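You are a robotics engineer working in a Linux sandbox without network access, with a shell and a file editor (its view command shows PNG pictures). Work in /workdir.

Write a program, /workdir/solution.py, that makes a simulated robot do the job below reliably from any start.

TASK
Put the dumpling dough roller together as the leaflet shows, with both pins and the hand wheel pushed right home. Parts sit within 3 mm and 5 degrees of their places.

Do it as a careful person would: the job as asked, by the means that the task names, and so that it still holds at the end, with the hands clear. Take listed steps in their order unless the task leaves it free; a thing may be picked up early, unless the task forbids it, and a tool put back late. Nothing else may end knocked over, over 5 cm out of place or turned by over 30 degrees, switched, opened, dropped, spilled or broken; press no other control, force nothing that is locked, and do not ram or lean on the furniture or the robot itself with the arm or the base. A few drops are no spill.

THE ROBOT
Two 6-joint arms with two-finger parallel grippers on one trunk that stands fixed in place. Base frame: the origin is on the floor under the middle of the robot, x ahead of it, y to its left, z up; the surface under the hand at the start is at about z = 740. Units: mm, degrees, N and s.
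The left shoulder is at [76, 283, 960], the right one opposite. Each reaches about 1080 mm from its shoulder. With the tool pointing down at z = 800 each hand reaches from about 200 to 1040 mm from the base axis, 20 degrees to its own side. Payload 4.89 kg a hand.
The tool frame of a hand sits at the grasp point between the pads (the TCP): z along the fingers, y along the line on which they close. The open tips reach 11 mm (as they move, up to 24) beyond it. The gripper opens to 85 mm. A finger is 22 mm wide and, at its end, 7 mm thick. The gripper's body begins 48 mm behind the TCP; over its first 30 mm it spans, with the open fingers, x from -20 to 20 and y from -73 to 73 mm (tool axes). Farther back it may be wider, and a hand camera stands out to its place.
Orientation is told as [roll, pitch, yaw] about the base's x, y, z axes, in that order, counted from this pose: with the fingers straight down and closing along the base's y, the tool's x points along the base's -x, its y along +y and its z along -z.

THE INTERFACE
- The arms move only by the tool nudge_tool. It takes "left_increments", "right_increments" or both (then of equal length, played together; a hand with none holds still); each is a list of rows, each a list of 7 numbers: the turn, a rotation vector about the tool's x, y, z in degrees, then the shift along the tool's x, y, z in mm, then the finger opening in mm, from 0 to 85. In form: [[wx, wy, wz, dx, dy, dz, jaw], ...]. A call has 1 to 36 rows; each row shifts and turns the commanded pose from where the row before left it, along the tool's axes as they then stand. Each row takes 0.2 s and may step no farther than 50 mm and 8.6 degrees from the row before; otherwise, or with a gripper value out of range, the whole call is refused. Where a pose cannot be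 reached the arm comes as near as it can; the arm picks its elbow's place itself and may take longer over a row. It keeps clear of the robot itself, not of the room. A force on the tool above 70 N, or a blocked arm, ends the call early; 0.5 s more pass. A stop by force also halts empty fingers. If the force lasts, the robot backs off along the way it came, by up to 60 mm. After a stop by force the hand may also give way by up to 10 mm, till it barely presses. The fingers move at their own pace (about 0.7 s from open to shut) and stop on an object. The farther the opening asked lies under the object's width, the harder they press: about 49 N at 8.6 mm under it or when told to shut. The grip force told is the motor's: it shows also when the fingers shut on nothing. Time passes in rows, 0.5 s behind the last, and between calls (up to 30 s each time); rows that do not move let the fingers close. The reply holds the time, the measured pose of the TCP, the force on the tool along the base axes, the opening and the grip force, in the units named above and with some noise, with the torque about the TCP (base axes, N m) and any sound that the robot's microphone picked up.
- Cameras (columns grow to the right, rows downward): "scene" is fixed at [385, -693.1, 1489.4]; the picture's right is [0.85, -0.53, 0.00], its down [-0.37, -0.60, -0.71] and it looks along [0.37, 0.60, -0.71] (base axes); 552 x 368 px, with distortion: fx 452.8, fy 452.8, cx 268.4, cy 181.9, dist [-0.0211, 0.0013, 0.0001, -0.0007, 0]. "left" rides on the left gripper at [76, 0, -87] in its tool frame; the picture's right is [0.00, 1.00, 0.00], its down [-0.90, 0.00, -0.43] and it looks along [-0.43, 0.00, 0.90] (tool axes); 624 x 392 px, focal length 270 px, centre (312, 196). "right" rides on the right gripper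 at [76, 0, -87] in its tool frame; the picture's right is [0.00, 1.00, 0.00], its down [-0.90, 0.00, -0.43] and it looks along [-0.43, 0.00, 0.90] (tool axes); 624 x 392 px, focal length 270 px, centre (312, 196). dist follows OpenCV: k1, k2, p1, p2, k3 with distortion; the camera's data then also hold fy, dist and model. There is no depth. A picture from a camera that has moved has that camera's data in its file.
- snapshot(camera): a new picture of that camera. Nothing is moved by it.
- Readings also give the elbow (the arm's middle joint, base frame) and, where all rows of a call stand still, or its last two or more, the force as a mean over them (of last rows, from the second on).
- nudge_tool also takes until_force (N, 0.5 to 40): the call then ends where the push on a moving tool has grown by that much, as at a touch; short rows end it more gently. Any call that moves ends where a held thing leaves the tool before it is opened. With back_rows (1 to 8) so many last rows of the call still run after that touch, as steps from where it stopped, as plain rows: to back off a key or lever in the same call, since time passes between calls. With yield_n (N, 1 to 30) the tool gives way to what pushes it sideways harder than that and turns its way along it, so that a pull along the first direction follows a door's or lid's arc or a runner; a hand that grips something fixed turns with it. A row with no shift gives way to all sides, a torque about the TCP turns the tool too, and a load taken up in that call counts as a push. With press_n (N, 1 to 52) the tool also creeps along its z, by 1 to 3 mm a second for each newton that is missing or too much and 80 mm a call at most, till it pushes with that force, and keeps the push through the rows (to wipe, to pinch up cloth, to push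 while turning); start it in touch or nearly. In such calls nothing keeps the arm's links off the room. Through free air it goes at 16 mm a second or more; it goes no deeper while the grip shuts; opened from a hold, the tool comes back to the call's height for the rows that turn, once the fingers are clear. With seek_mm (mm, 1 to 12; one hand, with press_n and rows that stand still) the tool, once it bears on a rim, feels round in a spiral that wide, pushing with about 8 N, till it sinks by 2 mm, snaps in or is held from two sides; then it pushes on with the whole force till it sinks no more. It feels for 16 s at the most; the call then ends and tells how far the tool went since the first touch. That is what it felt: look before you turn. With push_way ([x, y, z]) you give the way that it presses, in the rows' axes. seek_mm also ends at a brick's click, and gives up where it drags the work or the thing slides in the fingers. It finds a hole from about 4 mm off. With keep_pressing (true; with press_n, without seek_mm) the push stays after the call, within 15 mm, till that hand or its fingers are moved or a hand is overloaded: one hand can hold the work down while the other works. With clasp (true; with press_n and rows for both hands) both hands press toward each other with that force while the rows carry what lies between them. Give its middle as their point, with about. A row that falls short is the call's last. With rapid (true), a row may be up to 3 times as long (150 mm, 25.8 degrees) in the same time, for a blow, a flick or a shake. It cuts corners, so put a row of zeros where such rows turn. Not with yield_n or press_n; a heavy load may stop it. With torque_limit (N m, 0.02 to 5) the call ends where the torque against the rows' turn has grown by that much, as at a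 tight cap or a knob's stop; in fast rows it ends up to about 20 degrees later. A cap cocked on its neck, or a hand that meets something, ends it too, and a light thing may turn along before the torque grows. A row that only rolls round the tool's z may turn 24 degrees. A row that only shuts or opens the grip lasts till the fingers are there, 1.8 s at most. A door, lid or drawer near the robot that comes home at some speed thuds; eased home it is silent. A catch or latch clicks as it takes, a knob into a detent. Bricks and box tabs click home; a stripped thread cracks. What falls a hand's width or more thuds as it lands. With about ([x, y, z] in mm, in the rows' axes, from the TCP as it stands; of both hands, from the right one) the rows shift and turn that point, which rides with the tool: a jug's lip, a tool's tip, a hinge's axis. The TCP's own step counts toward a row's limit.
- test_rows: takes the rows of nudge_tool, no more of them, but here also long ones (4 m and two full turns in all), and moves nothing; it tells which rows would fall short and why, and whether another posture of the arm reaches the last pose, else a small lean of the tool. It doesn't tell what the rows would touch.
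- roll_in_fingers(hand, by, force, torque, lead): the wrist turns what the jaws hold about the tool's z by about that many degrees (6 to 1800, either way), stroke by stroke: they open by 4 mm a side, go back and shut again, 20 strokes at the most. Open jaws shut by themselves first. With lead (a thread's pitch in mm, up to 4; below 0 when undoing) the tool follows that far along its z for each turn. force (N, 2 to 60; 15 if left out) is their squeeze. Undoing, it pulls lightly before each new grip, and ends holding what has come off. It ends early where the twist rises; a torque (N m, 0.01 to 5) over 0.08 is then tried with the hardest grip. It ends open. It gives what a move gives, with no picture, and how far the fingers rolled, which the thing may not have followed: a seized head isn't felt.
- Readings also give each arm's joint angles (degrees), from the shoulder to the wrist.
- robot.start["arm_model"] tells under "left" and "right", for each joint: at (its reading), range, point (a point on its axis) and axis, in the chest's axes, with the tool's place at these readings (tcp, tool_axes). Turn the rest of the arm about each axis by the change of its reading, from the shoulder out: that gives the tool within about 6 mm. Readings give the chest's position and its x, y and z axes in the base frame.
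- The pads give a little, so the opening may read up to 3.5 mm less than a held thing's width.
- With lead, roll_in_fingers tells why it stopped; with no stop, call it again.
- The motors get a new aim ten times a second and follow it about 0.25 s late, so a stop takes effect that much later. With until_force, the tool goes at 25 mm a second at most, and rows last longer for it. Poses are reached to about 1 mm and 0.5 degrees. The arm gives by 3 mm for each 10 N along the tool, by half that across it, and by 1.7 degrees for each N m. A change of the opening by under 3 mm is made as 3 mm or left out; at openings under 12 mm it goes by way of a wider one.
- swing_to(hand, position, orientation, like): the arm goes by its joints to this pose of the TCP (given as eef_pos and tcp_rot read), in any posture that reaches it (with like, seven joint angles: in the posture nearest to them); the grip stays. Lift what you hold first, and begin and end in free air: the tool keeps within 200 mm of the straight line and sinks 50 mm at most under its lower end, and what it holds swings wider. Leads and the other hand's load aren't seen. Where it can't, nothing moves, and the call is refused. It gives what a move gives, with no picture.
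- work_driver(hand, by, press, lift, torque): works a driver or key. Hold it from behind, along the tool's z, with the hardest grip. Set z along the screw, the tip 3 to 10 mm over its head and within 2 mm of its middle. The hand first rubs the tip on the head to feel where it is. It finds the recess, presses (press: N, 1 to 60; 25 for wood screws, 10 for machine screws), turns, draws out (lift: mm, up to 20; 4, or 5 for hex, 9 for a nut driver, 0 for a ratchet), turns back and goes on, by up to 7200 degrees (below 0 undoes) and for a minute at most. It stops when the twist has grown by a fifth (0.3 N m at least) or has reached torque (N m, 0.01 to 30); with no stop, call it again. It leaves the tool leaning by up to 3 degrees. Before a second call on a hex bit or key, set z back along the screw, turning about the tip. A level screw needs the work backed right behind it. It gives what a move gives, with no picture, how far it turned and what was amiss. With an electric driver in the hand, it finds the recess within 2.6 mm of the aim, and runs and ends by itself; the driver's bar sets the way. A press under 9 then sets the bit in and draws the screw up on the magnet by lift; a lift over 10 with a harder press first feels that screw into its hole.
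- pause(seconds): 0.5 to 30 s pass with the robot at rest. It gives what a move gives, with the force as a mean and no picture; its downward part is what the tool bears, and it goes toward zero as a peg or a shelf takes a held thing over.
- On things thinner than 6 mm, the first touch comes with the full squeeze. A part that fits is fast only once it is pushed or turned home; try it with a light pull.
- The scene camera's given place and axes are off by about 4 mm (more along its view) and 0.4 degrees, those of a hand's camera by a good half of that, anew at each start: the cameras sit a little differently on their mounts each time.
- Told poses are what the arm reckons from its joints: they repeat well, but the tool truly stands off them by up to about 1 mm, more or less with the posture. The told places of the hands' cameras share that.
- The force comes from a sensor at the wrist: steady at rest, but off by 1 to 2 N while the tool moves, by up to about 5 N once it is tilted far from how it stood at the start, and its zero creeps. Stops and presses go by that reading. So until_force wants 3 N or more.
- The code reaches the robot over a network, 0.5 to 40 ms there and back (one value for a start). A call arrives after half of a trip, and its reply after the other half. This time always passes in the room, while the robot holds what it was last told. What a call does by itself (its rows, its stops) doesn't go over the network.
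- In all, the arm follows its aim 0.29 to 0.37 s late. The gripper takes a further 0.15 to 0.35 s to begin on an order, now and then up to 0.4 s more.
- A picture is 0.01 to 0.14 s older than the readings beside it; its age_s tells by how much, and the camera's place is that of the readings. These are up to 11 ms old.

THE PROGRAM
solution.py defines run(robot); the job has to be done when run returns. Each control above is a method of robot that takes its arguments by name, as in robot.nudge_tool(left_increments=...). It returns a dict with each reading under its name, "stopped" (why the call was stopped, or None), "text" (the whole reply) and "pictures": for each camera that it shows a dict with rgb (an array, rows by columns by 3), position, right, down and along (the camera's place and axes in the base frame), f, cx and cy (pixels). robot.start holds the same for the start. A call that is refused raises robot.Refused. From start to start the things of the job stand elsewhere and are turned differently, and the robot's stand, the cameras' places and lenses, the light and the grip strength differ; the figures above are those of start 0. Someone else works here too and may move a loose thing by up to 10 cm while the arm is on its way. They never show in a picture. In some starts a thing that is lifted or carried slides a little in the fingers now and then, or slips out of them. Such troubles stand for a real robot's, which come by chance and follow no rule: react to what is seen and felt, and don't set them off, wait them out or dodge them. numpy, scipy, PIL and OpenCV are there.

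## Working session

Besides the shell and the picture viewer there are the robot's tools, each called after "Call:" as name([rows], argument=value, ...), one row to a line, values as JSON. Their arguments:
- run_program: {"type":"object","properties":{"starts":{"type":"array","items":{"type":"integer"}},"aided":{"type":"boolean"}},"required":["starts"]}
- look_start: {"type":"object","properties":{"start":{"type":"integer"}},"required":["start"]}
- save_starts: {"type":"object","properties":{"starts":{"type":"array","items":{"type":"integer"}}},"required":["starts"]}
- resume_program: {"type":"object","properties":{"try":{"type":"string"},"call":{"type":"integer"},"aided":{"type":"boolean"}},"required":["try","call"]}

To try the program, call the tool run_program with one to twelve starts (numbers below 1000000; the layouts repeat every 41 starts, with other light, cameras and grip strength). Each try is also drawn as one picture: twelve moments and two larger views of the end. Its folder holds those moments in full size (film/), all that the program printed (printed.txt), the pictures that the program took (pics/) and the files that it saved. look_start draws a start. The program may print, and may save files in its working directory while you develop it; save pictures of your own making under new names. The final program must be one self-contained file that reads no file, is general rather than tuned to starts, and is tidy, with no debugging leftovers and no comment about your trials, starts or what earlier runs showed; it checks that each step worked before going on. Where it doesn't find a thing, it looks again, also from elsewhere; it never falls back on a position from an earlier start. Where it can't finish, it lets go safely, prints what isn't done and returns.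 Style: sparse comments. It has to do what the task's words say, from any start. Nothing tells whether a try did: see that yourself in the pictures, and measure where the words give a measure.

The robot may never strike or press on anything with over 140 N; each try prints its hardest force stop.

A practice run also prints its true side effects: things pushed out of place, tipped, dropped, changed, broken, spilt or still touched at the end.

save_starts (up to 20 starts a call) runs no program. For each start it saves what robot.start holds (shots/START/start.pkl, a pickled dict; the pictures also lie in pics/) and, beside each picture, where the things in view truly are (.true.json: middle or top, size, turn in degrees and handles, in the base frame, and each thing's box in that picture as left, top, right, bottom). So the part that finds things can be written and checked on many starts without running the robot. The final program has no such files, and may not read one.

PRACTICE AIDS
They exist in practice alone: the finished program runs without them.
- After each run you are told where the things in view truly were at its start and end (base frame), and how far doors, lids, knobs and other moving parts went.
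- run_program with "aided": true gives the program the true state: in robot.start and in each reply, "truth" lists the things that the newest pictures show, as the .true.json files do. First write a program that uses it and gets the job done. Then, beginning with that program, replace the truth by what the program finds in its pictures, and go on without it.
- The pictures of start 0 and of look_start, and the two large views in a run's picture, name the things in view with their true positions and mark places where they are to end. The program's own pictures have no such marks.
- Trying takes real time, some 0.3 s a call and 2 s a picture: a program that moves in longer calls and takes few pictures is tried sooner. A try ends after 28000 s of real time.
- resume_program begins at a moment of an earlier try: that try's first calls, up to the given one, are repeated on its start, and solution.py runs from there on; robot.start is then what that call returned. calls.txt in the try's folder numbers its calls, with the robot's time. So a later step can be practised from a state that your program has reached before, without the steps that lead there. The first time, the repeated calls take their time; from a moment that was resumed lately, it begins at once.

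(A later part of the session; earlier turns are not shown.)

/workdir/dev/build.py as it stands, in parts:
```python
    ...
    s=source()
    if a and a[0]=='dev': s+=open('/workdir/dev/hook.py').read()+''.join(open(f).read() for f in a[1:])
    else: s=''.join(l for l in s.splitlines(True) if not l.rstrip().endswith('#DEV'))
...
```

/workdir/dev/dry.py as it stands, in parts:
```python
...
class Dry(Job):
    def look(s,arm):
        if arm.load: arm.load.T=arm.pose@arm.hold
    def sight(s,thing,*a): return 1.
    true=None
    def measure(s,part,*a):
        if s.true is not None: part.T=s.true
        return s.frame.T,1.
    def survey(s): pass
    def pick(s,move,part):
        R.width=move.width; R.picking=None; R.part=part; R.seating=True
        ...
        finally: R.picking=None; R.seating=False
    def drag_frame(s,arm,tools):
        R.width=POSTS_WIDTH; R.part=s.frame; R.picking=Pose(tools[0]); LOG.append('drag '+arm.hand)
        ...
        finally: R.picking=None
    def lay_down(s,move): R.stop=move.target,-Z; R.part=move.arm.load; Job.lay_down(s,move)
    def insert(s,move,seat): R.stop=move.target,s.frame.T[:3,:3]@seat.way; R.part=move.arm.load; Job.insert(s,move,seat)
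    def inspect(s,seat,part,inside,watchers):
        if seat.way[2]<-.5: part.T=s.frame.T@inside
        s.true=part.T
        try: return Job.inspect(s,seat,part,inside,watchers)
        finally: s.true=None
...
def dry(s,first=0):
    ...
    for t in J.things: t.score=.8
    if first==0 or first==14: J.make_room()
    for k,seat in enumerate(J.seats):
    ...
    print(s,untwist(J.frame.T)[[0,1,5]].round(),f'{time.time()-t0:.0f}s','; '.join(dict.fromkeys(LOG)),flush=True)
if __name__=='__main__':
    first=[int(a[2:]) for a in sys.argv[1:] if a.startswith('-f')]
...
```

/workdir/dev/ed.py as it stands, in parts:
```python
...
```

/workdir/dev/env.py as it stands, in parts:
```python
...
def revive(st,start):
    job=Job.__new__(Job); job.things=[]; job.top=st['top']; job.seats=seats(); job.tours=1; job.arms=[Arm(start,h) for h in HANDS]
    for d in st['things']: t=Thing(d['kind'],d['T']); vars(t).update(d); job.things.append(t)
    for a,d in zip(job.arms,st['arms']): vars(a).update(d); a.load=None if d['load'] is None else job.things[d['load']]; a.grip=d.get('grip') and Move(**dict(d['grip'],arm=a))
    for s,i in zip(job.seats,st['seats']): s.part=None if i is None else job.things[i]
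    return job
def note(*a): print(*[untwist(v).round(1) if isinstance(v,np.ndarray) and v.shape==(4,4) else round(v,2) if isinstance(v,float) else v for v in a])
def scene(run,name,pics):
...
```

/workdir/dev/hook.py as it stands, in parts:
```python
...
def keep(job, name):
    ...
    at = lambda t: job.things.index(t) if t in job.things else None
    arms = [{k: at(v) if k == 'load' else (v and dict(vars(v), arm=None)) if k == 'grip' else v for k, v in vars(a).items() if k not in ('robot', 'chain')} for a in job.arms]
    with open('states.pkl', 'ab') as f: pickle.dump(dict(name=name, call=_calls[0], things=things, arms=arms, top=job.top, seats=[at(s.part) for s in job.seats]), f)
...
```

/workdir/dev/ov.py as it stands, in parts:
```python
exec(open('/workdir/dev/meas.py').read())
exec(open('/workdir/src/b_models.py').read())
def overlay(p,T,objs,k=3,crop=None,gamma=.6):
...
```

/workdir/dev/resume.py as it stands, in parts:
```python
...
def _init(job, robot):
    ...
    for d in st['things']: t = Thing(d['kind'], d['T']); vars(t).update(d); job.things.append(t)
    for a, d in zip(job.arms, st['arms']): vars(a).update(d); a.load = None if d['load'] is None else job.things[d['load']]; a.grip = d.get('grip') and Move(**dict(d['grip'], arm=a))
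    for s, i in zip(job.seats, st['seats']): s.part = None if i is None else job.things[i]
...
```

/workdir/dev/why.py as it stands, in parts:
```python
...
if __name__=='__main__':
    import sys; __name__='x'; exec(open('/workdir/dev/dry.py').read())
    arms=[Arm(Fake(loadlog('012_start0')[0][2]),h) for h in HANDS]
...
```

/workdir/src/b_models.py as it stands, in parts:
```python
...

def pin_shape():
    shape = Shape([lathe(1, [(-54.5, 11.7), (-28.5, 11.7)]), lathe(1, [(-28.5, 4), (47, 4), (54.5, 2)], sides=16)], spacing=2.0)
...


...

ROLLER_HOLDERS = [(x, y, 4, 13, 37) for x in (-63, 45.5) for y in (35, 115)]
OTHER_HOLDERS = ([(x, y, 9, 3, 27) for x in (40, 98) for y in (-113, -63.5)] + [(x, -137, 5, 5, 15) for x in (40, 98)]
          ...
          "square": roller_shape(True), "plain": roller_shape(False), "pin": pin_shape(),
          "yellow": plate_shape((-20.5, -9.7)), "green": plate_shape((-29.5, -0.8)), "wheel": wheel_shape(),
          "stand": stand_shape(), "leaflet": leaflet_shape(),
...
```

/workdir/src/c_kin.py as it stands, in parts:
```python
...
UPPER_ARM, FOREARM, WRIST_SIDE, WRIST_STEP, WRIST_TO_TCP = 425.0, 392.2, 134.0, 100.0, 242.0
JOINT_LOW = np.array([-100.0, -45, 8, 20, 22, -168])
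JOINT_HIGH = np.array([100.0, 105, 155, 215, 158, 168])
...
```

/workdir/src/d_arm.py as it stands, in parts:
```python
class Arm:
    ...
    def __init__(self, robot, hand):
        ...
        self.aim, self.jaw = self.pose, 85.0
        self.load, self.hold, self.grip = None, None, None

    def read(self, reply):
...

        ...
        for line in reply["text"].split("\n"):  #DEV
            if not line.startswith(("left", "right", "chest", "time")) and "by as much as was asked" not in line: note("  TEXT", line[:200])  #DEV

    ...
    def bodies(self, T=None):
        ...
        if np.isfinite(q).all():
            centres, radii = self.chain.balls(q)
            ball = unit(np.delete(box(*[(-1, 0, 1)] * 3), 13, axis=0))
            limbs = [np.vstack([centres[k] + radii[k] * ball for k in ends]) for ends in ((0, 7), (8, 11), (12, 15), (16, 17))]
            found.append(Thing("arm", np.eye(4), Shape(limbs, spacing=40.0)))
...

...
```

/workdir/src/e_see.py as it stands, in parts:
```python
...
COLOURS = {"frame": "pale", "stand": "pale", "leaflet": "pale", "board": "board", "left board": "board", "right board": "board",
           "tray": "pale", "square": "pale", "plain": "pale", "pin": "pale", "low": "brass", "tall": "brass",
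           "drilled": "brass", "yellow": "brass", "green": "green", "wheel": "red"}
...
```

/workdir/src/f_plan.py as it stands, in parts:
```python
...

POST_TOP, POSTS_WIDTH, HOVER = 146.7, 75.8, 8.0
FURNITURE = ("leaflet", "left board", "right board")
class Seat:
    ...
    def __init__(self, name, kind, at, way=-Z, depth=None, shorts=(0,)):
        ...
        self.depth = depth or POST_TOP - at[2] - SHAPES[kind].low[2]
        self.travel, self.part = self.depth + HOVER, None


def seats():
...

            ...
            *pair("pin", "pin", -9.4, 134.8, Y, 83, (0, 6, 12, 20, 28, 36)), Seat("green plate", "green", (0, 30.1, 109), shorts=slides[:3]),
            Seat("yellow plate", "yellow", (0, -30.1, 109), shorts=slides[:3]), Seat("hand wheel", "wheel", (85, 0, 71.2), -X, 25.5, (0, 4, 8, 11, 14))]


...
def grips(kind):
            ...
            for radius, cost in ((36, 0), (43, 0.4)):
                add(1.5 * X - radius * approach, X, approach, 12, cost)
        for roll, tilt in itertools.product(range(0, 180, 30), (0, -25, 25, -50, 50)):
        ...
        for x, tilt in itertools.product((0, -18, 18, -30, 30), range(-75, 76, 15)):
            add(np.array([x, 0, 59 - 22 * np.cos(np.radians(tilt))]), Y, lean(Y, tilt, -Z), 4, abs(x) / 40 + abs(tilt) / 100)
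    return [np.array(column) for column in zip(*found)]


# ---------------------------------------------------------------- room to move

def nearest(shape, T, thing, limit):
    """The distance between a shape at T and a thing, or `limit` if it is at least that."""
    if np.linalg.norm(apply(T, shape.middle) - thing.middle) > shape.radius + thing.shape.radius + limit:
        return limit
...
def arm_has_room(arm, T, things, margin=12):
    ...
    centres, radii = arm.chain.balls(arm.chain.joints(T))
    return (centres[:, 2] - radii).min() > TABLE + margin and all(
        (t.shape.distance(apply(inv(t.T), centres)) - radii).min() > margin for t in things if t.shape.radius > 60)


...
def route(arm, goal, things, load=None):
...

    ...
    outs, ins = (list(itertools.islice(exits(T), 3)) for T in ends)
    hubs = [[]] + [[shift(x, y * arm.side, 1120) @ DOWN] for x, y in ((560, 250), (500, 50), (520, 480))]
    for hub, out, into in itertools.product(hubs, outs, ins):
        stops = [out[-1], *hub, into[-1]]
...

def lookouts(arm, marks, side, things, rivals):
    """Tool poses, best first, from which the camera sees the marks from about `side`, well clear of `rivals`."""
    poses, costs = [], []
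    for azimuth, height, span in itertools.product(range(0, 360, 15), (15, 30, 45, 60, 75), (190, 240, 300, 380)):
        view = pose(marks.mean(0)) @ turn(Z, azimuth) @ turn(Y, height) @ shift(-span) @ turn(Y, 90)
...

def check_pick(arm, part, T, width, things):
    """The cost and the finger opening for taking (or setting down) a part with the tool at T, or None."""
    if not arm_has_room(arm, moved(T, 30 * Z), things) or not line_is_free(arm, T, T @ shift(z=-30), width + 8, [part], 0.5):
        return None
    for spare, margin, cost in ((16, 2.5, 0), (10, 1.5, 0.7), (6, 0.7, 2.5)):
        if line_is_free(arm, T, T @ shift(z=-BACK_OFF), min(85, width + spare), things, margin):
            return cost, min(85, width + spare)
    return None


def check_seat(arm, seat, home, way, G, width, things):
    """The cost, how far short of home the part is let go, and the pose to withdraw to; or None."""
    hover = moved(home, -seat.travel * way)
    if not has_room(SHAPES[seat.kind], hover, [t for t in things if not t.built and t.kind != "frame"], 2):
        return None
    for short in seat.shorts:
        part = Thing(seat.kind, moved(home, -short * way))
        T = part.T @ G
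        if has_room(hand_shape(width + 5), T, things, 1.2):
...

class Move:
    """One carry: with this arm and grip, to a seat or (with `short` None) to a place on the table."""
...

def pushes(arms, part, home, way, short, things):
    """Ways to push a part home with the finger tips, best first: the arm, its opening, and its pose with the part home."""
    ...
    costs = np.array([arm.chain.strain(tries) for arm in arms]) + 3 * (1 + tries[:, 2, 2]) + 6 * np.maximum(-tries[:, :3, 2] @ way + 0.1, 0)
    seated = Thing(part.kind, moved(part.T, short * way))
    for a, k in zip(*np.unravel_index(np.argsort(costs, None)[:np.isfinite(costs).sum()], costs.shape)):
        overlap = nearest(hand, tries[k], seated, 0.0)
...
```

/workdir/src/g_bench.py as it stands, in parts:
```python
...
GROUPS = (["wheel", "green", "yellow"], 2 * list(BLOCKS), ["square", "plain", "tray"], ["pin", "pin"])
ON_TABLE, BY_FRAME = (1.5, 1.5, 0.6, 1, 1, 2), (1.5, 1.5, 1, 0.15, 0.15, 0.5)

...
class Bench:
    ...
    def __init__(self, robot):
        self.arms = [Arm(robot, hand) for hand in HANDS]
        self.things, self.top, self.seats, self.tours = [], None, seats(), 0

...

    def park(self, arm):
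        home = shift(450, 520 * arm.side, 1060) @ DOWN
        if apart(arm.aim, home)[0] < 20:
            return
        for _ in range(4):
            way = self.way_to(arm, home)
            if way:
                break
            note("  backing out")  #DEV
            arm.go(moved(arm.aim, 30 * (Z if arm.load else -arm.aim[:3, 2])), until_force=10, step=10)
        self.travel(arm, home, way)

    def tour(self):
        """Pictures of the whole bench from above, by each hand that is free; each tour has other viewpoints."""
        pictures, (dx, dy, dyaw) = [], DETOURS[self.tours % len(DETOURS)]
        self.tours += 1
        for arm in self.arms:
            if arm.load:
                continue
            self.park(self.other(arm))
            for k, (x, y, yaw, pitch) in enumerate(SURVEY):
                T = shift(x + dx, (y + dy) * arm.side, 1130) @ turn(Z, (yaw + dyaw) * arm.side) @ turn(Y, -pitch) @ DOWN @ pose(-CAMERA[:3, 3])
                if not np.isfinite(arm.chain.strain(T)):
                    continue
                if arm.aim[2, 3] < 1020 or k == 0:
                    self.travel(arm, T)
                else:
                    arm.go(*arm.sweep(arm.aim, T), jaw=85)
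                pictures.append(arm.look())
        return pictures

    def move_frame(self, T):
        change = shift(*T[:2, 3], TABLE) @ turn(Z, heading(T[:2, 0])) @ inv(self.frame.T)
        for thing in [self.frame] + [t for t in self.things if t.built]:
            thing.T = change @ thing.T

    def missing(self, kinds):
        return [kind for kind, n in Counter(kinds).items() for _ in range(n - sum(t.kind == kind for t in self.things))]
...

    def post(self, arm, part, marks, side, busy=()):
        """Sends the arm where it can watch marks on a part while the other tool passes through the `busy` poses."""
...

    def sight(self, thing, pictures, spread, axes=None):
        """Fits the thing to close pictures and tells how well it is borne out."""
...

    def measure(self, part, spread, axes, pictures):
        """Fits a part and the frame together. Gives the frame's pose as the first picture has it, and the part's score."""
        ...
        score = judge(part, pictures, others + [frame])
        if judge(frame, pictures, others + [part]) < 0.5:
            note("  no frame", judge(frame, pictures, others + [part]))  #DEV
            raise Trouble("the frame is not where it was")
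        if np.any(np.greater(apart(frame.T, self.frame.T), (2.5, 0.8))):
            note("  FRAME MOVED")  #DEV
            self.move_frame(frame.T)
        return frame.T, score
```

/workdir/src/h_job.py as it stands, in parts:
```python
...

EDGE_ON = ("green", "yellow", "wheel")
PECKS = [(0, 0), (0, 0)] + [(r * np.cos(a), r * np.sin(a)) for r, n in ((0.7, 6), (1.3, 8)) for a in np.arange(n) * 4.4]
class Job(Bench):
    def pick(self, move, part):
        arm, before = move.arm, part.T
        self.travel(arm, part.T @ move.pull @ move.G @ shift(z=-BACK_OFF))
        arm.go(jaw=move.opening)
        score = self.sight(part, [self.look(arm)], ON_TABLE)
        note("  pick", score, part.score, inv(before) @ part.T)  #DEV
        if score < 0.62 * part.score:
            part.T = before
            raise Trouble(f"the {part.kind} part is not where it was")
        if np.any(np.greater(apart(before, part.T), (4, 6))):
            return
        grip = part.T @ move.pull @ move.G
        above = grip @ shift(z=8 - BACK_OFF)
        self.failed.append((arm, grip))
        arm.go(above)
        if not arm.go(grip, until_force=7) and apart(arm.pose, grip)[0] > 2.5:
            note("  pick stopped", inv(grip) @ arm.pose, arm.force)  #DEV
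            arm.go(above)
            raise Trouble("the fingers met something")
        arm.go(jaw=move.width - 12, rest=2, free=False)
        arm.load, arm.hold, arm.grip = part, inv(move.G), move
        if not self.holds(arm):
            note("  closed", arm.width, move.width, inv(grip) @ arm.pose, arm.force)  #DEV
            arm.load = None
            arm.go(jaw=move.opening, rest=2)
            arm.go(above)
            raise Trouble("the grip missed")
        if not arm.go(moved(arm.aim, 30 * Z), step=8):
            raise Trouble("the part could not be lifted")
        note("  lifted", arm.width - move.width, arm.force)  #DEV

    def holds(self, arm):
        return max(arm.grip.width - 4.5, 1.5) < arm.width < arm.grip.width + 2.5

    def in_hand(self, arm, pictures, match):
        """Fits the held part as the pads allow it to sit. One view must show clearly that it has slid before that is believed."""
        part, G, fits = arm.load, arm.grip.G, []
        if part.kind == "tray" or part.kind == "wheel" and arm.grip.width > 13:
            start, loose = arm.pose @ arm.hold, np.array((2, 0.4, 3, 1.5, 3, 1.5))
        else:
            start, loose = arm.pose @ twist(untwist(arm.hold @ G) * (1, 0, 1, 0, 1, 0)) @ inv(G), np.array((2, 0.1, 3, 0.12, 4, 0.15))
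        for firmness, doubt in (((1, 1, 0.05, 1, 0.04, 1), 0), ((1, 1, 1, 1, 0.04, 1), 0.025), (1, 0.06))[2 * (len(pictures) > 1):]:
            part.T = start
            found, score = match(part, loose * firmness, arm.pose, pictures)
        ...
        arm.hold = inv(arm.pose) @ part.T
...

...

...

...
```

```bash
cd /workdir
cat > /tmp/e.py <<'E'
exec(open('/workdir/dev/ed.py').read())
sub('d_arm.py','''            if not line.startswith(("left", "right", "chest", "time")) and "by as much as was asked" not in line: note("  TEXT", line[:200])  #DEV''',
'''            if line.startswith("heard"): note("  TEXT", line[:200])  #DEV''',
'''            centres, radii = self.chain.balls(q)
''','''            centres, radii = self.chain.balls(q)
            radii[:8] += ARM_GUARD
''')
sub('c_kin.py','''JOINT_LOW =''','''ARM_GUARD = 45.0
JOINT_LOW =''')
sub('b_models.py','''def pin_shape():''','''def shaft_end_shape():
    square = np.vstack([box((74.5, 97.5), (-5, 5), (-5, 5)), box([100], (-3.5, 3.5), (-3.5, 3.5))])
    return Shape([lathe(0, [(64, 7), (74.5, 7)], sides=16), square], spacing=1.0)


def pin_shape():''',
'''"yellow": plate_shape((-20.5, -9.7)), "green": plate_shape((-29.5, -0.8)), "wheel": wheel_shape(),''',
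'''**{kind: plate_shape(window) for kind, window in WINDOWS.items()}, "wheel": wheel_shape(), "shaft": shaft_end_shape(),''',
'''ROLLER_HOLDERS =''','''WINDOWS = {"yellow": (-20.5, -9.7), "green": (-29.5, -0.8)}
ROLLER_HOLDERS =''')
sub('e_see.py','''"pin": "pale", "low"''','''"pin": "pale", "shaft": "pale", "low"''')
f='f_plan.py'
sub(f,'''        self.travel, self.part = self.depth + HOVER, None''','''        self.travel, self.part, self.entered = self.depth + HOVER, None, None''',
'''                add(1.5 * X - radius * approach, X, approach, 12, cost)''','''                add(1.5 * X - radius * approach, X, approach, 12, cost + 6 * (abs(roll - 180) < 40))''',
'''abs(x) / 40 + abs(tilt) / 100)
''','''abs(x) / 40 + abs(tilt) / 100)
        for edge, tilt in itertools.product(((50, 0, 30), (-50, 0, 30), (50, 0, -40), (-50, 0, -40), (0, 0, -59)), (0, -30, 30)):
            inward = -np.sign(edge[0]) * X if edge[0] else Z
            add(edge + 20 * inward, Y, lean(Y, tilt, inward), 4, 1)
        # a plate that lies flat is pinched by a strip, with one finger in the window
        low, high = WINDOWS[kind]
        for (a, b), x, face in itertools.product(((-59, low), (high, 59)), (0, -22, 22), (1, -1)):
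            add(np.array([x, 1.2 * face, (a + b) / 2]), Z, face * Y, b - a, 1 + abs(x) / 20 + 2 * (b > 0))
''',
'''    return (centres[:, 2] - radii).min() > TABLE + margin and all(
        (t.shape.distance(apply(inv(t.T), centres)) - radii).min() > margin for t in things if t.shape.radius > 60)''',
'''    guarded = radii + ARM_GUARD * (np.arange(len(radii)) < 8)
    return (centres[:, 2] - radii).min() > TABLE + margin and all(
        (t.shape.distance(apply(inv(t.T), centres)) - (guarded if t.kind == "hand" else radii)).min() > margin
        for t in things if t.shape.radius > 60)''',
'''    hubs = [[]] + [[shift(x, y * arm.side, 1120) @ DOWN] for x, y in ((560, 250), (500, 50), (520, 480))]
''','''    hubs = [[]] + [[shift(x, y * arm.side, z) @ DOWN] for z in (1020, 1120) for x, y in ((640, 200), (560, 50), (560, 400))]
''',
'''(15, 30, 45, 60, 75), (190, 240, 300, 380)):''','''(15, 30, 45, 60, 75), spans):''',
'''def lookouts(arm, marks, side, things, rivals):''','''def lookouts(arm, marks, side, things, rivals, spans):''')
swap(f,'def check_pick(','def check_seat(','''def check_pick(arm, part, T, width, things):
    """The cost and the finger opening for taking (or setting down) a part with the tool at T, or None."""
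    in_window = part.kind in WINDOWS and width > 20
    if not arm_has_room(arm, moved(T, 30 * Z), things):
        return None
    if not in_window and not line_is_free(arm, T, T @ shift(z=-30), width + 8, [part], 0.5):
        return None
    if in_window:
        tries = [(min(10, np.ptp(WINDOWS[part.kind]) - 7), -1.5, 0)]
    else:
        tries = (16, 2.5, 0), (10, 1.5, 0.7), (6, 0.7, 2.5)
    for spare, margin, cost in tries:
        if line_is_free(arm, T, T @ shift(z=-BACK_OFF), min(85, width + spare), things, margin):
            return cost, min(85, width + spare)
    return None


''')
swap(f,'class Move:','def pushes(','''def meeting_places(things):
    """Poses in the air, over the emptiest table between the arms, at which a plate can pass from hand to hand."""
    spots = np.array([(x, y, TABLE + 130) for x in (520, 580, 640, 700) for y in range(-240, 241, 40)], float)
    room = np.min([t.shape.distance(apply(inv(t.T), spots)) for t in things if t.shape.high[2] > 50], axis=0)
    worth = np.minimum(room, 170) - np.hypot(spots[:, 0] - 620, spots[:, 1]) / 4
    return [pose(spots[worth.argmax()] + up * Z) @ turn(Z, yaw) @ turn(X, tilt) @ turn(Y, roll)
            for up in (0, 70) for yaw in (-30, 0, 30) for tilt in (-45, 45) for roll in (0, 90, -90, 180)]


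class Move:
    """One carry with this arm and grip: to a seat, or (with `short` None) to the table or to the grip that comes `then`."""

    def __init__(self, arm, G, width, opening, pull=np.eye(4), target=None, short=None, back=None):
        self.arm, self.G, self.width, self.opening, self.pull = arm, G, width, opening, pull
        self.target, self.short, self.back, self.then = target, short, back, None


def plan(arms, part, seat, home, way, things, top, failed=()):
    """The cheapest chain of carries that takes the part to its seat: its cost and its first move."""
    G, widths, grip_costs = grips(part.kind)
    things, holder, in_air = [t for t in things if t is not part], [arm for arm in arms if arm.load is part], part.kind in WINDOWS
    if holder:
        G, widths, grip_costs = np.r_[G, [inv(holder[0].hold)]], np.r_[widths, holder[0].grip.width], np.r_[grip_costs, 0]
    turns, ends = pulls(part), ways_round(part.kind)
    places = meeting_places(things) if in_air else spare_places(part.kind, things, top)
    states = np.array([part.T @ S for S in turns] + [home @ S for S, _ in ends] + places)
    starts, goals, relays = slice(len(turns)), slice(len(turns), len(turns) + len(ends)), slice(len(turns) + len(ends), None)
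    tools = states[:, None] @ G
    tilt = np.degrees(np.arccos(np.clip(-tools[..., 2, 2], -1, 1)))
    lowest = np.stack([(tools[:, g, 2, :3] @ hand_shape(w + 6).corners.T).min(1) for g, w in enumerate(widths)], 1) + tools[..., 2, 3]
    base = np.where((lowest > TABLE + 0.7 - 2.2 * in_air) & (tilt < 100), (tilt / 45) ** 2 + grip_costs / 2, np.inf)
    base[starts] += np.arange(len(turns))[:, None]
    base[goals] += np.array([c for _, c in ends])[:, None] + 20 * (in_air & (widths > 20))
    away = tools @ shift(z=-BACK_OFF)
    away[goals] = tools[goals] - pose(seat.travel * way) + np.eye(4)
    costs = np.array([base + np.maximum(arm.chain.strain(tools), arm.chain.strain(away)) for arm in arms])
    if in_air:
        tips = G[:, :3, 3] + 20 * G[:, :3, 2]
        crowded = (np.linalg.norm(tips[:, None] - tips, axis=2) < 62) | (G[:, :3, 2] @ G[:, :3, 2].T > 0.1)
        for a, arm in enumerate(arms):
            costs[a, relays][tools[relays, :, 1, 2] * arm.side > -0.3] = np.inf
    for arm, T in failed:
        costs[arms.index(arm), starts] += 3 * (np.abs(tools[starts] - T)[..., :3, :] / (0.3, 0.3, 0.3, 8) < 1).all((2, 3))
    checked = {}
    if holder:
        cell = arms.index(holder[0]), 0, len(G) - 1
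        costs[:, starts], costs[1 - cell[0], :, -1] = np.inf, np.inf
        costs[cell], checked[cell] = 0, (0, None)
        costs[cell[0], goals, -1] += [apart(holder[0].pose, T)[1] / 90 * (apart(holder[0].pose, T)[0] < 200) for T in tools[goals, -1]]

    def regrip(ahead):
        """From the cost ahead of each arm, place and grip, the cost of arriving there with each arm and grip."""
        if not in_air:
            return np.broadcast_to(ahead.min((0, 2))[:, None], ahead.shape) + 5
        usable = np.isfinite(ahead).any((0, 1))
        return (ahead[::-1, :, None][..., usable] + np.where(crowded[:, usable], np.inf, 0)).min(3, initial=np.inf) + 8

    while len(checked) < 2500:
        onward, values = [costs[:, goals].min(1)], []
        while len(values) < 2 and places and (costs[:, starts].min(1) + np.array(onward)).min() > 5 * len(onward):
            values.append(costs[:, relays] + regrip(costs[:, relays] + onward[-1][:, None]))
            onward.append(values[-1].min(1))
        totals = costs[:, starts].min(1) + np.array(onward)
        hops, a, g = np.unravel_index(totals.argmin(), totals.shape)
        if not np.isfinite(totals.min()):
            break
        chain = [(a, costs[a, starts, g].argmin(), g)]
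        for level in range(hops - 1, -1, -1):
            s = relays.start + values[level][a, :, g].argmin()
            chain.append((a, s, g))
            ahead = costs[:, s] + onward[level]
            if in_air:
                ahead[a], ahead[:, crowded[g]] = np.inf, np.inf
            a, g = np.unravel_index(ahead.argmin(), ahead.shape)
            chain.append((a, s, g))
        chain.append((a, goals.start + costs[a, goals, g].argmin(), g))
        fresh = [cell for cell in chain[-1:] + chain[:-1] if cell not in checked]
        if not fresh:
            (a, s, g), end = chain[:2]
            plan.chain = " ".join(f"{arms[a].hand[0]}{tilt[s, g]:.0f}" for a, s, g in chain)  #DEV
            move = Move(arms[a], G[g], widths[g], checked[a, s, g][1], turns[s], states[end[1]], *(() if hops else checked[end][1:]))
            if hops and in_air:
                a, s, g = chain[2]
                move.then = Move(arms[a], G[g], widths[g], checked[a, s, g][1])
            return totals.min(), move
        a, s, g = cell = fresh[0]
        if s < starts.stop:
            checked[cell] = check_pick(arms[a], part, tools[s, g], widths[g] + 2 * apart(tools[s, g], tools[0, g])[0], things)
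        elif s < goals.stop:
            checked[cell] = check_seat(arms[a], seat, states[s], way, G[g], widths[g], things)
        else:
            checked[cell] = check_pick(arms[a], Thing(part.kind, states[s]), tools[s, g], widths[g], things)
        costs[cell] += checked[cell][0] if checked[cell] else np.inf
    return np.inf, None


''')
sub(f,'''    seated = Thing(part.kind, moved(part.T, short * way))
''','''    seated = Thing(part.kind, home)
''')
f='g_bench.py'
swap(f,'    def park(','    def move_frame(','''    def park(self, arm):
        """Takes the arm out of the way. A part that it holds is kept low over the place that it came from."""
        home = arm.rest if arm.load else shift(450, 520 * arm.side, 1060) @ DOWN
        if apart(arm.aim, home)[0] < 20:
            return
        for _ in range(4):
            way = self.way_to(arm, home)
            if way:
                break
            note("  backing out")  #DEV
            arm.go(moved(arm.aim, 30 * (Z if arm.load else -arm.aim[:3, 2])), until_force=10, step=10)
        self.travel(arm, home, way)

    def tour(self):
        """Pictures of the whole bench from above, by each hand that is free; each tour has other viewpoints."""
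        pictures, (dx, dy, dyaw) = [], DETOURS[self.tours % len(DETOURS)]
        self.tours += 1
        for arm in self.arms:
            if arm.load:
                continue
            other = self.other(arm)
            self.park(other)
            for k, (x, y, yaw, pitch) in enumerate(SURVEY):
                T = shift(x + dx, (y + dy) * arm.side, 1130) @ turn(Z, (yaw + dyaw) * arm.side) @ turn(Y, -pitch) @ DOWN @ pose(-CAMERA[:3, 3])
                if not np.isfinite(arm.chain.strain(T)):
                    continue
                if other.load:
                    if not (has_room(hand_shape(85), T, other.bodies(), 45) and self.reach(arm, T)):
                        continue
                elif arm.aim[2, 3] < 1020 or k == 0:
                    self.travel(arm, T)
                else:
                    arm.go(*arm.sweep(arm.aim, T), jaw=85)
                pictures.append(self.look(arm) if other.load else arm.look())
        return pictures

''')
sub(f,'''    def park(self, arm):''','''    def reach(self, arm, goal):
        """Sends an empty hand to the goal if it can get there."""
        way = self.way_to(arm, goal)
        return way is not None and arm.go(*way)

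    def park(self, arm):''')
swap(f,'    def post(','    def sight(','''    def post(self, arm, part, marks, side, busy=(), spans=(190, 240, 300, 380), avoid=()):
        """Sends the arm where it can watch marks on a part while the other tool passes through the `busy` poses.

        It looks from about `side`, and from no direction that it is to `avoid`.
        """
        other = self.other(arm)
        rivals = [t for T in (other.pose, *busy) for t in other.bodies(T)]
        views = lookouts(arm, marks, side, self.besides(part), rivals, spans)
        for T in itertools.islice((T for T in views if all(angle((T @ CAMERA)[:3, 2], way) > 35 for way in avoid)), 6):
            if self.reach(arm, T):
                note("  posted", apply(T, CAMERA[:3, 3]) - marks.mean(0), side)  #DEV
                return True
        return False

''')
sub(f,'''        if judge(frame, pictures, others + [part]) < 0.5:
            note("  no frame", judge(frame, pictures, others + [part]))  #DEV
            raise Trouble("the frame is not where it was")
        if np.any(np.greater(apart(frame.T, self.frame.T), (2.5, 0.8))):
            note("  FRAME MOVED")  #DEV''','''        if max(judge(frame, [p], others + [part]) for p in pictures) < 0.5:
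            note("  no frame", *[judge(frame, [p], others + [part]) for p in pictures])  #DEV
            raise Trouble("the frame is not where it was")
        if np.any(np.greater(apart(frame.T, self.frame.T), (3, 1))):
            note("  FRAME MOVED", inv(self.frame.T) @ frame.T)  #DEV''',
'''    def measure(self, part, spread, axes, pictures):''','''    def sees_frame(self, picture, part):
        return judge(self.frame, [picture], self.besides(part)) > 0.3 and picture.shows(apply(self.frame.T, self.frame.shape.sparse), []).mean() > 0.3

    def measure(self, part, spread, axes, pictures):''')
sub(f,'''    def sees_frame(self, picture, part):
        return judge(self.frame, [picture], self.besides(part)) > 0.3 and picture.shows(apply(self.frame.T, self.frame.shape.sparse), []).mean() > 0.3
''','''    def sees_frame(self, picture):
        share = picture.shows(apply(self.frame.T, self.frame.shape.sparse), self.besides(self.frame)).mean()
        note("  share", share)  #DEV
        return share > 0.25
''')
sub('d_arm.py','self.load, self.hold, self.grip = None, None, None','self.load, self.hold, self.grip, self.rest = None, None, None, None')
E
python3 /tmp/e.py && sed -i "s/^def note(\*a): print/def note(*a): str(a[0]).strip()=='TEXT' or print/" dev/env.py
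cat > /tmp/a.py <<'E'
exec(open('/workdir/dev/env.py').read())
import re
for d in sorted(glob.glob('/workdir/runs/02[12]_*')):
    N=open(d+'/notes.txt').read().split('\n'); out=[]
    for i,l in enumerate(N):
        m=re.match(r'c\d+ p\d+ t\d+  (pin|green|yellow)',l)
        if m:
            seq=[]
            for x in N[i+1:]:
                if re.match(r'c\d+ p\d+ t\d+ {1,2}\w',x): break
                w=x.split()
                if len(w)>4 and w[3] in('in','felt') and w[4]!='hand': seq.append(w[3][0]+str(round(float(w[4]))))
            if seq: out.append(m[1][0]+':'+','.join(seq))
    print(d[-7:],*out)
E
python3 /tmp/a.py
```

```text
_start0 p:i24 p:i17
start10 p:i-1 p:i46 g:i97,i97,i97,i97,i1 y:i97,i97,i97,i0
_start1 p:i1 p:i38,f1 g:i96,i97,i6 y:i97,i8 y:i97,i97,i97,i97,i97,i97,i17
start11 p:i-1 p:i-1 g:i0 y:i0
start14 p:i40,f-2 p:i0 g:i0 y:i98,i97,i97,i97,i96,i97,i97,i0
start15 p:i-1 p:i0 g:i0 y:i-1
start17 p:i84,f4 p:i0 g:i97,i97,i0 y:i97,i0
_start2
_start3 p:i0
_start5
_start6 p:i1 p:i0 g:i0 y:i0
_start9 p:i81,f28 p:i1 g:i97,i97,i97,i97,i98,i97,i97,i0 y:i96,i96,i96,i96,i96,i97,i96,i96,i97,i97,i97,i0
```

```bash
cd /workdir && cat > /tmp/e.py <<'E'
exec(open('/workdir/dev/ed.py').read())
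f='h_job.py'
swap(f,'    def pick(','    def holds(','''    def pick(self, move, part):
        """Takes the part from where it lies, or from the other hand."""
        arm, before, giver = move.arm, part.T, self.other(move.arm)
        self.travel(arm, part.T @ move.pull @ move.G @ shift(z=-BACK_OFF))
        arm.go(jaw=move.opening)
        score = self.sight(part, [self.look(arm)], (2,) * 6 if giver.load else ON_TABLE)
        note("  pick", score, part.score, inv(before) @ part.T)  #DEV
        if score < (0.35 if giver.load else 0.62 * part.score):
            part.T = before
            raise Trouble(f"the {part.kind} part is not where it was")
        if not giver.load and np.any(np.greater(apart(before, part.T), (4, 6))):
            return
        grip = part.T @ move.pull @ move.G
        above = grip @ shift(z=8 - BACK_OFF)
        self.failed.append((arm, grip))
        arm.go(above)
        if not arm.go(grip, until_force=7) and apart(arm.pose, grip)[0] > 2.5:
            note("  pick stopped", inv(grip) @ arm.pose, arm.force)  #DEV
            arm.go(above)
            raise Trouble("the fingers met something")
        arm.go(jaw=move.width - 12, rest=2, free=False)
        arm.grip = move
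        if not self.holds(arm):
            note("  closed", arm.width, move.width, inv(grip) @ arm.pose, arm.force)  #DEV
            arm.go(jaw=move.opening, rest=2)
            arm.go(above)
            raise Trouble("the grip missed")
        arm.load, arm.hold, arm.rest = part, inv(move.G), grip if giver.load else moved(grip, 30 * Z)
        if giver.load:
            self.let_go(giver, giver.grip.opening - giver.grip.width, shift(z=-2 * BACK_OFF))
        elif not arm.go(moved(arm.aim, 30 * Z), step=8):
            raise Trouble("the part could not be lifted")
        note("  lifted", arm.width - move.width, arm.force)  #DEV

''')
swap(f,'    def in_hand(','    def drag_frame(','''    def in_hand(self, arm, pictures, match):
        """Fits the held part as the pads allow it to sit. One view must show clearly that it has slid before that is believed."""
        part, G, fits = arm.load, arm.grip.G, []
        if part.kind == "tray" or part.kind in EDGE_ON and arm.grip.width > 13:
            start, loose = arm.pose @ arm.hold, np.array((2, 0.4, 3, 1.5, 3, 1.5))
        else:
            start, loose = arm.pose @ twist(untwist(arm.hold @ G) * (1, 0, 1, 0, 1, 0)) @ inv(G), np.array((2, 0.1, 3, 0.12, 4, 0.15))
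        for firmness, doubt in (((1, 1, 0.05, 1, 0.04, 1), 0), ((1, 1, 1, 1, 0.04, 1), 0.025), (1, 0.06))[2 * (len(pictures) > 1):]:
            part.T = start
            fits.append((match(part, pictures, loose * firmness, arm.pose) - doubt, self.seen_frame, part.T))
        note("  in hand", *[x for s, _, T in fits for x in (s, untwist(inv(arm.pose) @ T @ inv(start) @ arm.pose)[::2])])  #DEV
        _, self.seen_frame, part.T = max(fits, key=lambda option: option[0])
        arm.hold = inv(arm.pose) @ part.T

    def let_go(self, arm, spare, back):
        arm.load.T, arm.load = arm.pose @ arm.hold, None
        arm.go(jaw=arm.grip.width + spare, rest=3, free=False)
        arm.go(arm.aim @ back, step=12)

    def pass_on(self, move):
        """Sets the held part down to grip it anew, or gives it to the other hand."""
        arm, part = move.arm, move.arm.load
        self.travel(arm, moved(move.target, 30 * Z * (not move.then)) @ inv(arm.hold))
        self.in_hand(arm, [self.look(arm)], self.sight)
        if move.then:
            return self.pick(move.then, part)
        down = move.target @ inv(arm.hold)
        arm.go(moved(down, 20 * Z))
        arm.go(moved(down, -8 * Z), until_force=4, step=5, free=False)
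        note("  laid", inv(move.target) @ arm.pose @ arm.hold, arm.force)  #DEV
        if (arm.pose - down)[2, 3] > 6:
            arm.go(moved(down, 30 * Z))
            raise Trouble("something lies where the part was to be set down")
        self.let_go(arm, 10, shift(z=-BACK_OFF))
        self.sight(part, [self.look(arm)], (3, 3, 1, 3, 3, 4))
        note("  lies", inv(move.target) @ part.T)  #DEV

    def follow_shaft(self, seat):
        """Looks closely at the square end of the roller, and turns and shifts the wheel's seat with it."""
        roller, pictures, fits = next(t for t in self.things if t.kind == "square"), [], []
        axis = self.frame.T @ shift(z=seat.T[2, 3])
        for side in (axis[:3, 0], Z):
            arm = self.watch(roller, apply(axis, SHAPES["shaft"].marks), side, (140, 170, 210, 260), [p.T[:3, 2] for p in pictures])
            pictures.append(self.look(arm))
        end = Thing("shaft", axis)
        roller.shape, roller.T = SHAPES["plain"], axis @ shift(-3)
        for roll in range(0, 90, 9):
            end.T = axis @ turn(X, roll)
            score = self.measure(end, pictures, (1.5, 0.4, 0.4, 3, 0.1, 0.1), axis)
            fits.append((score, inv(self.seen_frame) @ end.T))
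        score, seen = max(fits, key=lambda option: option[0])
        place = shift(seen[0, 3], 0, seat.T[2, 3]) @ turn(X, (heading(seen[1:3, 1]) + 45) % 90 - 45)
        roller.shape, roller.T, seat.T = SHAPES["square"], self.frame.T @ place, place @ shift(WHEEL_ON_SHAFT)
        note("  shaft", score, place, *[f"{s:.2f}@{heading(T[1:3, 1]):.0f}" for s, T in fits])  #DEV

    def insert(self, move, seat):
        arm, eye, part = move.arm, self.other(move.arm), move.arm.load
        inside, planned, watchers = inv(self.frame.T) @ move.target, inv(move.G), [arm]
        across, goal = np.eye(3)[seat.way == 0], move.short or (-1.2 if seat.kind == "wheel" else -6)
        self.seen_frame, eye_due = self.frame.T, 0 if seat.kind in EDGE_ON else 2

        def way():
            return self.seen_frame[:3, :3] @ seat.way

        def tool(short, aside=(0, 0)):
            return self.seen_frame @ moved(inside, np.dot(aside, across) - short * seat.way) @ inv(arm.hold)

        def left():
            return (tool(0) @ arm.hold - arm.pose @ arm.hold)[:3, 3] @ way()

        def slide(short, **options):
            arm.go(moved(arm.aim, (left() - short) * way()), free=False, **options)

        self.travel(arm, tool(seat.travel))
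        if eye_due and not self.sees_frame(arm):
            eye_due = 0
        for attempt, aside in enumerate(PECKS):
            if attempt == eye_due:
                marks = apply(move.target, part.shape.marks)
                marks = np.vstack([marks[marks @ way() >= np.median(marks @ way())] - seat.travel * way(), marks[::4]])
                watchers += [eye] * self.post(eye, part, marks, arm.pose[:3, 1], [tool(move.short)])
            for _ in range(3):
                self.in_hand(arm, [self.look(a) for a in watchers], self.measure)
                if np.any(np.greater(apart(arm.hold, planned), (5, 7))):
                    note("  SLID", arm.hold @ inv(planned))  #DEV
                    return
                if seat.kind == "tray":
                    # the hand has little room between the posts, so it keeps its planned lean
                    arm.hold = pose(arm.hold[:3, 3], planned[:3, :3])
                if np.all(np.less(apart(arm.pose, tool(seat.travel)), (4, 2))):
                    break
                arm.go(tool(seat.travel), rest=2)
            if seat.kind == "tray":
                arm.go(tool(seat.travel - 4), rest=2)
                arm.go(tool(14), until_force=5, step=10, free=False)
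            arm.go(tool(min(left(), seat.travel) - 4, aside), rest=2, until_force=8)
            arm.aim = arm.pose
            arm.go(tool(goal, aside), until_force=5, step=10, free=False)
            note("  in", left(), move.short, self.seen_frame[:3, :3].T @ arm.force, inv(self.seen_frame @ inside) @ arm.pose @ arm.hold)  #DEV
            if move.short + 2 < left() and seat.kind not in EDGE_ON and attempt % 2 == 0 and self.holds(arm):
                arm.feel(way(), 2.5)
                note("  felt", left(), self.seen_frame[:3, :3].T @ arm.force, inv(self.seen_frame @ inside) @ arm.pose @ arm.hold)  #DEV
            if move.short + 2 < left() < seat.depth - (6 if seat.kind == "wheel" else 2) and seat.kind != "tray":
                slide(goal, until_force=12, yield_n=3, step=5)
                note("  on", left(), self.seen_frame[:3, :3].T @ arm.force, inv(self.seen_frame @ inside) @ arm.pose @ arm.hold)  #DEV
            if not self.holds(arm):
                raise Trouble("the part left the fingers")
            if left() < move.short + 2:
                break
            slide(seat.travel, step=10)
            if seat.kind == "wheel" and attempt == 6:
                raise Trouble("the hand wheel does not go on")
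        else:
            raise Trouble(f"the {seat.name} does not go in")
        if left() < move.short - 1.5 and move.short:
            slide(move.short, step=5)
        if seat.kind == "pin" and not move.short:
            slide(-10, until_force=15, step=2)
        self.let_go(arm, 5, move.back)
        seat.entered = part
        self.make_fast(seat, watchers)

    def inspect(self, seat, watchers):
        """How far the part that has entered the seat is short of its place, and how well the pictures bear that out."""
        part, fits, tried = seat.entered, [], []
        inside = seat.fitting(inv(self.frame.T) @ part.T)
        marks, shown = apply(self.frame.T @ inside, part.shape.marks), (inside - inv(self.frame.T) @ part.T)[:3, 3] @ seat.way
        spread = np.r_[0.5 + 3 * np.abs(seat.way), 10 if seat.kind == "wheel" else 1, 1, 1]
        for _ in range(2):
            if tried or not any(self.sees_frame(a) and unseen(marks, apply(a.pose, CAMERA[:3, 3]), self.besides(part)) < 0.8 for a in watchers):
                watchers = [self.watch(part, marks, self.frame.T[:3, int(seat.way[0] != 0)], avoid=tried)]
            pictures = [self.look(a) for a in watchers]
            tried = [p.T[:3, 2] for p in pictures]
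            for short in np.linspace(0, shown, int(max(shown, 0) / 7) + 1 + int(shown > 3)):
                part.T = self.frame.T @ moved(inside, -short * seat.way)
                score = self.measure(part, pictures, spread, pose(part.T[:3, 3], self.frame.T[:3, :3]))
                fits.append((score, self.seen_frame, inv(self.seen_frame) @ part.T))
            part.score, self.seen_frame, seen = max(fits, key=lambda found: found[0])
            part.T = self.frame.T @ seen
            note("  seated", [round(f[0], 2) for f in fits], np.r_[(seen - inside)[:3, 3], untwist(seen @ inv(inside))[3:]])  #DEV
            if part.score > 0.38:
                break
        return (inside - seen)[:3, 3] @ seat.way

    def make_fast(self, seat, watchers=()):
        """Checks a part that has been let go in its seat, and pushes it home where it is short."""
        part = seat.entered
        for force in (10, 18, 26, None):
            short = self.inspect(seat, watchers)
            if part.score < 0.3:
                self.things.remove(part)
                raise Trouble(f"the {seat.name} is not to be seen in its place")
            if short < {"wheel": 0.5 if force == 10 else 1.2, "pin": 1.2}.get(seat.kind, 2.4):
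                part.built, seat.part = True, part
                return
            if not force or seat.kind == "tray":
                break
            watchers = self.push(seat, short, force)
        if seat.way[2]:
            seat.entered = None
        raise Trouble(f"the {seat.name} stays short of its place")

    def push(self, seat, short, force):
        part, way = seat.entered, self.seen_frame[:3, :3] @ seat.way
        home = self.seen_frame @ seat.fitting(inv(self.frame.T) @ part.T)
        for arm, opening, T in itertools.islice(pushes(self.arms, part, home, way, short, self.things), 5):
            start, eye = moved(T, -(short + 7) * way), self.other(arm)
            note("  push", arm.hand, inv(home) @ T, force)  #DEV
            self.park(eye)
            if not self.reach(arm, start @ shift(z=-BACK_OFF)):
                continue
            arm.go(jaw=opening)
            arm.go(start, until_force=6)
            # the wheel takes its roller along, so it is pushed hardly farther than its place
            arm.go(moved(T, (force / 8 + 4 * (seat.kind != "wheel")) * way), until_force=force, step=2, rest=2, free=False)
            note("  pushed", (arm.pose - T)[:3, 3] @ way, bool(arm.stopped), self.seen_frame[:3, :3].T @ arm.force)  #DEV
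            part.T = moved(part.T, (short + min((arm.pose - T)[:3, 3] @ way, 0)) * way)
            arm.go(start, start @ shift(z=-BACK_OFF), step=10)
            marks, side = apply(part.T, part.shape.marks), np.cross(way, Z if abs(way[2]) < 0.7 else self.frame.T[:3, 1])
            return [eye] * self.post(eye, part, marks, side) + [arm]
        if seat.way[2]:
            seat.entered = None
        raise Trouble(f"the {seat.name} cannot be pushed home")

    def advance(self, seat):
        """Takes the next step toward filling the seat: a pick, a change of grip, or the putting in."""
        keep(self, seat.name)  #DEV
        if seat.entered in self.things:
            return self.make_fast(seat)
        held, options = [arm.load for arm in self.arms if arm.load], []
        for part in held or [t for t in self.things if t.kind == seat.kind and not t.built]:
            if not held:
                upright(part)
            options.append((*plan(self.arms, part, seat, self.frame.T @ seat.T, self.frame.T[:3, :3] @ seat.way,
                                  self.things, self.top, self.failed), part))
        cost, move, part = min(options, key=lambda option: option[0], default=(0, None, None))
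        if not move:
            raise Trouble(f"no grip serves for the {seat.name}" if part else f"the {seat.name} is not to be seen")
        note(" " * bool(held) + seat.name, cost, plan.chain, move.arm.hand, "short", move.short, *[] if held else ["at", part.T[:3, 3], "G", move.G])  #DEV
        self.park(self.other(move.arm))
        if not held:
            self.pick(move, part)
        elif move.short is None:
            self.pass_on(move)
        else:
            self.insert(move, seat)

    def recover(self):
        for arm in self.arms:
            if arm.load and not self.holds(arm):
                self.things.remove(arm.load)
                arm.load = None
                arm.go(jaw=arm.grip.width + 8, rest=2)
        for arm in sorted(self.arms, key=lambda arm: arm.load is not None):
            self.park(arm)
        self.survey()

    def fill(self, seat):
        self.failed, troubles, handled = [], 0, 0
        for step in range(40):
            try:
                if handled < troubles or step == 0:
                    if handled < troubles:
                        self.recover()
                    if seat.kind == "wheel" and seat.entered not in self.things:
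                        self.follow_shaft(seat)
                    handled = troubles
                self.advance(seat)
            except Trouble as trouble:
                note("TROUBLE", trouble)  #DEV
                troubles += 1
                if troubles > 6:
                    raise
            if seat.part:
                return
        raise Trouble(f"the {seat.name} does not stay in its place")

''')
sub(f,'''EDGE_ON = ("green", "yellow", "wheel")''','''EDGE_ON = ("green", "yellow", "wheel")''')
sub('f_plan.py','''        self.travel, self.part, self.entered = self.depth + HOVER, None, None
''','''        self.travel, self.part, self.entered = self.depth + HOVER, None, None

    def fitting(self, T):
        """The pose in the seat that is nearest to T."""
        if self.kind in SYMMETRIES:
            return min((self.T @ S for S in SYMMETRIES[self.kind]), key=lambda home: apart(home, T)[1])
        axis = Y if self.kind == "pin" else X
        return pose(self.T[:3, 3], (swing(T[:3, :3] @ axis, axis) @ T)[:3, :3])
''','POST_TOP, POSTS_WIDTH, HOVER = 146.7, 75.8, 8.0','POST_TOP, POSTS_WIDTH, WHEEL_ON_SHAFT, HOVER = 146.7, 75.8, 85.0, 8.0','(85, 0, 71.2)','(WHEEL_ON_SHAFT, 0, 71.2)',
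'1.2 * face, (a + b)','2.2 * face, (a + b)','(0, 4, 8, 11, 14))','(0, 4, 8, 11, 13))')
f='g_bench.py'
swap(f,'    def sees_frame(','    def measure(','''    def sees_frame(self, arm):
        c = apply(inv(arm.pose @ CAMERA) @ self.frame.T, self.frame.shape.sparse)
        share = (np.abs(c[:, :2]) < c[:, 2:] * (1.1, 0.7)).all(1).mean()
        note("  share", share)  #DEV
        return share > 0.35

''')
sub(f,'''    def measure(self, part, spread, axes, pictures):
        """Fits a part and the frame together. Gives the frame's pose as the first picture has it, and the part's score."""''',
'''    def measure(self, part, pictures, spread, axes):
        """Fits a part and the frame together and gives the part's score. `seen_frame` is where the first picture has the frame."""''',
'''        return frame.T, score''','''        self.seen_frame = frame.T
        return score''',
'''self.things, self.top, self.seats, self.tours = [], None, seats(), 0''','''self.things, self.top, self.seen_frame, self.seats, self.tours = [], None, None, seats(), 0''',
'''spans=(190, 240, 300, 380), avoid=()):''','''spans=SPANS, avoid=()):''',
'''ON_TABLE, BY_FRAME =''','''SPANS = (190, 240, 300, 380)
ON_TABLE, BY_FRAME =''',
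'''    def sight(self''','''    def watch(self, part, marks, side, spans=SPANS, avoid=()):
        """Posts a free hand, the nearer one if it can, with the other out of the way."""
        for arm in sorted(self.arms, key=lambda arm: np.linalg.norm(arm.pose[:3, 3] - marks[0])):
            if not arm.load:
                self.park(self.other(arm))
                if self.post(arm, part, marks, side, (), spans, avoid):
                    return arm
        raise Trouble(f"the {part.kind} part cannot be looked at")

    def sight(self''')
s=open('/workdir/dev/dry.py').read()
s=s.replace("return s.frame.T,1.","s.seen_frame=s.frame.T; return 1.").replace("def lay_down(s,move): R.stop=move.target,-Z; R.part=move.arm.load; Job.lay_down(s,move)","def pass_on(s,move): R.stop=move.target,-Z; R.part=move.arm.load; Job.pass_on(s,move)")
s=s.replace("""    def inspect(s,seat,part,inside,watchers):
        if seat.way[2]<-.5: part.T=s.frame.T@inside""","""    def inspect(s,seat,watchers):
        part=seat.entered
        if seat.way[2]<-.5: part.T=s.frame.T@seat.fitting(inv(s.frame.T)@part.T)""").replace("Job.inspect(s,seat,part,inside,watchers)","Job.inspect(s,seat,watchers)")
s=s.replace("        if arm.load: arm.load.T=arm.pose@arm.hold\n","        if arm.load: arm.load.T=arm.pose@arm.hold\n        return Thing('low',arm.pose@CAMERA)\n")
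s=s.replace("    if first==0 or first==14","    globals().get('TWEAK',lambda J:0)(J)\n    if first==0 or first==14")
s=s.replace("if __name__=='__main__':","if __name__=='__main__' and sys.argv[0].endswith('dry.py'):")
open('/workdir/dev/dry.py','w').write(s)
s=open('/workdir/dev/env.py').read().replace("job.tours=1;","job.tours=1; job.seen_frame=None;"); open('/workdir/dev/env.py','w').write(s)
s=open('/workdir/dev/hook.py').read().replace("k == 'grip' else v for","k == 'grip' else v for").replace("dict(vars(v), arm=None)","dict(vars(v), arm=None, then=None)"); open('/workdir/dev/hook.py','w').write(s)
for p in('env','resume'):
    s=open(f'/workdir/dev/{p}.py').read().replace("Move(**dict(d['grip'],arm=a))","Move(**{k:v for k,v in dict(d['grip'],arm=a).items() if k!='then'})").replace("Move(**dict(d['grip'], arm=a))","Move(**{{k: v for k, v in dict(d['grip'], arm=a).items() if k != 'then'}})"); open(f'/workdir/dev/{p}.py','w').write(s)
E
python3 /tmp/e.py; cat > /tmp/flat.py <<'E'
exec(open('/workdir/dev/dry.py').read())
st=states('021_start0')[-1]; g=[t for t in st['things'] if t['kind']=='green'][0]['T']
def TWEAK(J):
    [t for t in J.things if t.kind=='green'][0].T=g
    [t for t in J.things if t.kind=='yellow'][0].T=shift(470,-60,742)@turn(Z,70)@turn(X,90)
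dry(0,11)
E
python3 /tmp/flat.py -v 2>&1 | grep -v "in hand\|share\|seated" | cut -c1-170 | tail -42
```

```text
green plate 12.2 l2 l45 r45 r0 left short None at [729.88 -94.43 751.73] G [  22.    21.1  -44.2    0.   127.3 -127.3]
  pick 1.0 0.8 [0. 0. 0. 0. 0. 0.]
  lifted 0.0 [0. 0. 0.]
 green plate 10.1 l2 l45 r45 r0 left short None
TROUBLE no free way for the arm
 green plate 10.1 l2 l45 r45 r0 left short None
TROUBLE no free way for the arm
 green plate 10.1 l2 l45 r45 r0 left short None
TROUBLE no free way for the arm
 green plate 10.1 l2 l45 r45 r0 left short None
TROUBLE no free way for the arm
 green plate 10.1 l2 l45 r45 r0 left short None
TROUBLE no free way for the arm
 green plate 10.1 l2 l45 r45 r0 left short None
TROUBLE no free way for the arm
 green plate 10.1 l2 l45 r45 r0 left short None
TROUBLE no free way for the arm
yellow plate 11.0 l0 l45 r45 r0 left short None at [470. -60. 742.] G [  0.   20.2 -39.8  90.    0.    0. ]
  pick 1.0 0.8 [0. 0. 0. 0. 0. 0.]
  lifted 0.0 [0. 0. 0.]
 yellow plate 10.0 l0 l45 r45 r0 left short None
  pick 1.0 0.8 [0. 0. 0. 0. 0. 0.]
  lifted 0.0 [0. 0. 0.]
 yellow plate 0.0 r45 r0 right short 0
  posted [-279.9    75.     77.65] [ 0.93 -0.37  0.  ]
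  in -0.0 0 [0. 0. 0.] [-0.  0. -0.  0.  0.  0.]
  posted [-101.42 -175.67   54.35] [-0.37 -0.93  0.  ]
  posted [-42.5  -73.61 147.22] [0. 0. 1.]
  shaft 1.0 [ 0.   0.  71.2  0.   0.   0. ] 1.00@-0 1.00@9 1.00@18 1.00@27 1.00@36 1.00@45 1.00@54 1.00@63 1.00@72 1.00@81
hand wheel 14.49 r59 r30 right short 13 at [ 946.05 -238.41  771.11] G [  1.5 -33.4 -57.8 -23.5 -23.5 -87.8]
  pick 1.0 0.8 [0. 0. 0. 0. 0. 0.]
  lifted 0.0 [0. 0. 0.]
 hand wheel 4.07 r69 r30 right short 13
  posted [-163.92 -163.92   62.12] [-0.37 -0.93  0.  ]
  in 13.0 13 [0. 0. 0.] [13.  0.  0.  0.  0. -0.]
  push right [ 36.6  -0.   -2.4  -0.  -60.    0. ] 10
  pushed 1.25 False [0. 0. 0.]
  posted [-223.92   60.     62.12] [ 0.93 -0.37  0.  ]
0 [ 744.   51. -112.] 31s green plate 12.2 l2 l45 r45 r0; green plate: no free way for the arm; yellow plate 11.0 l0 l45 r45 r0; hand wheel 14.5 r59 r30
```

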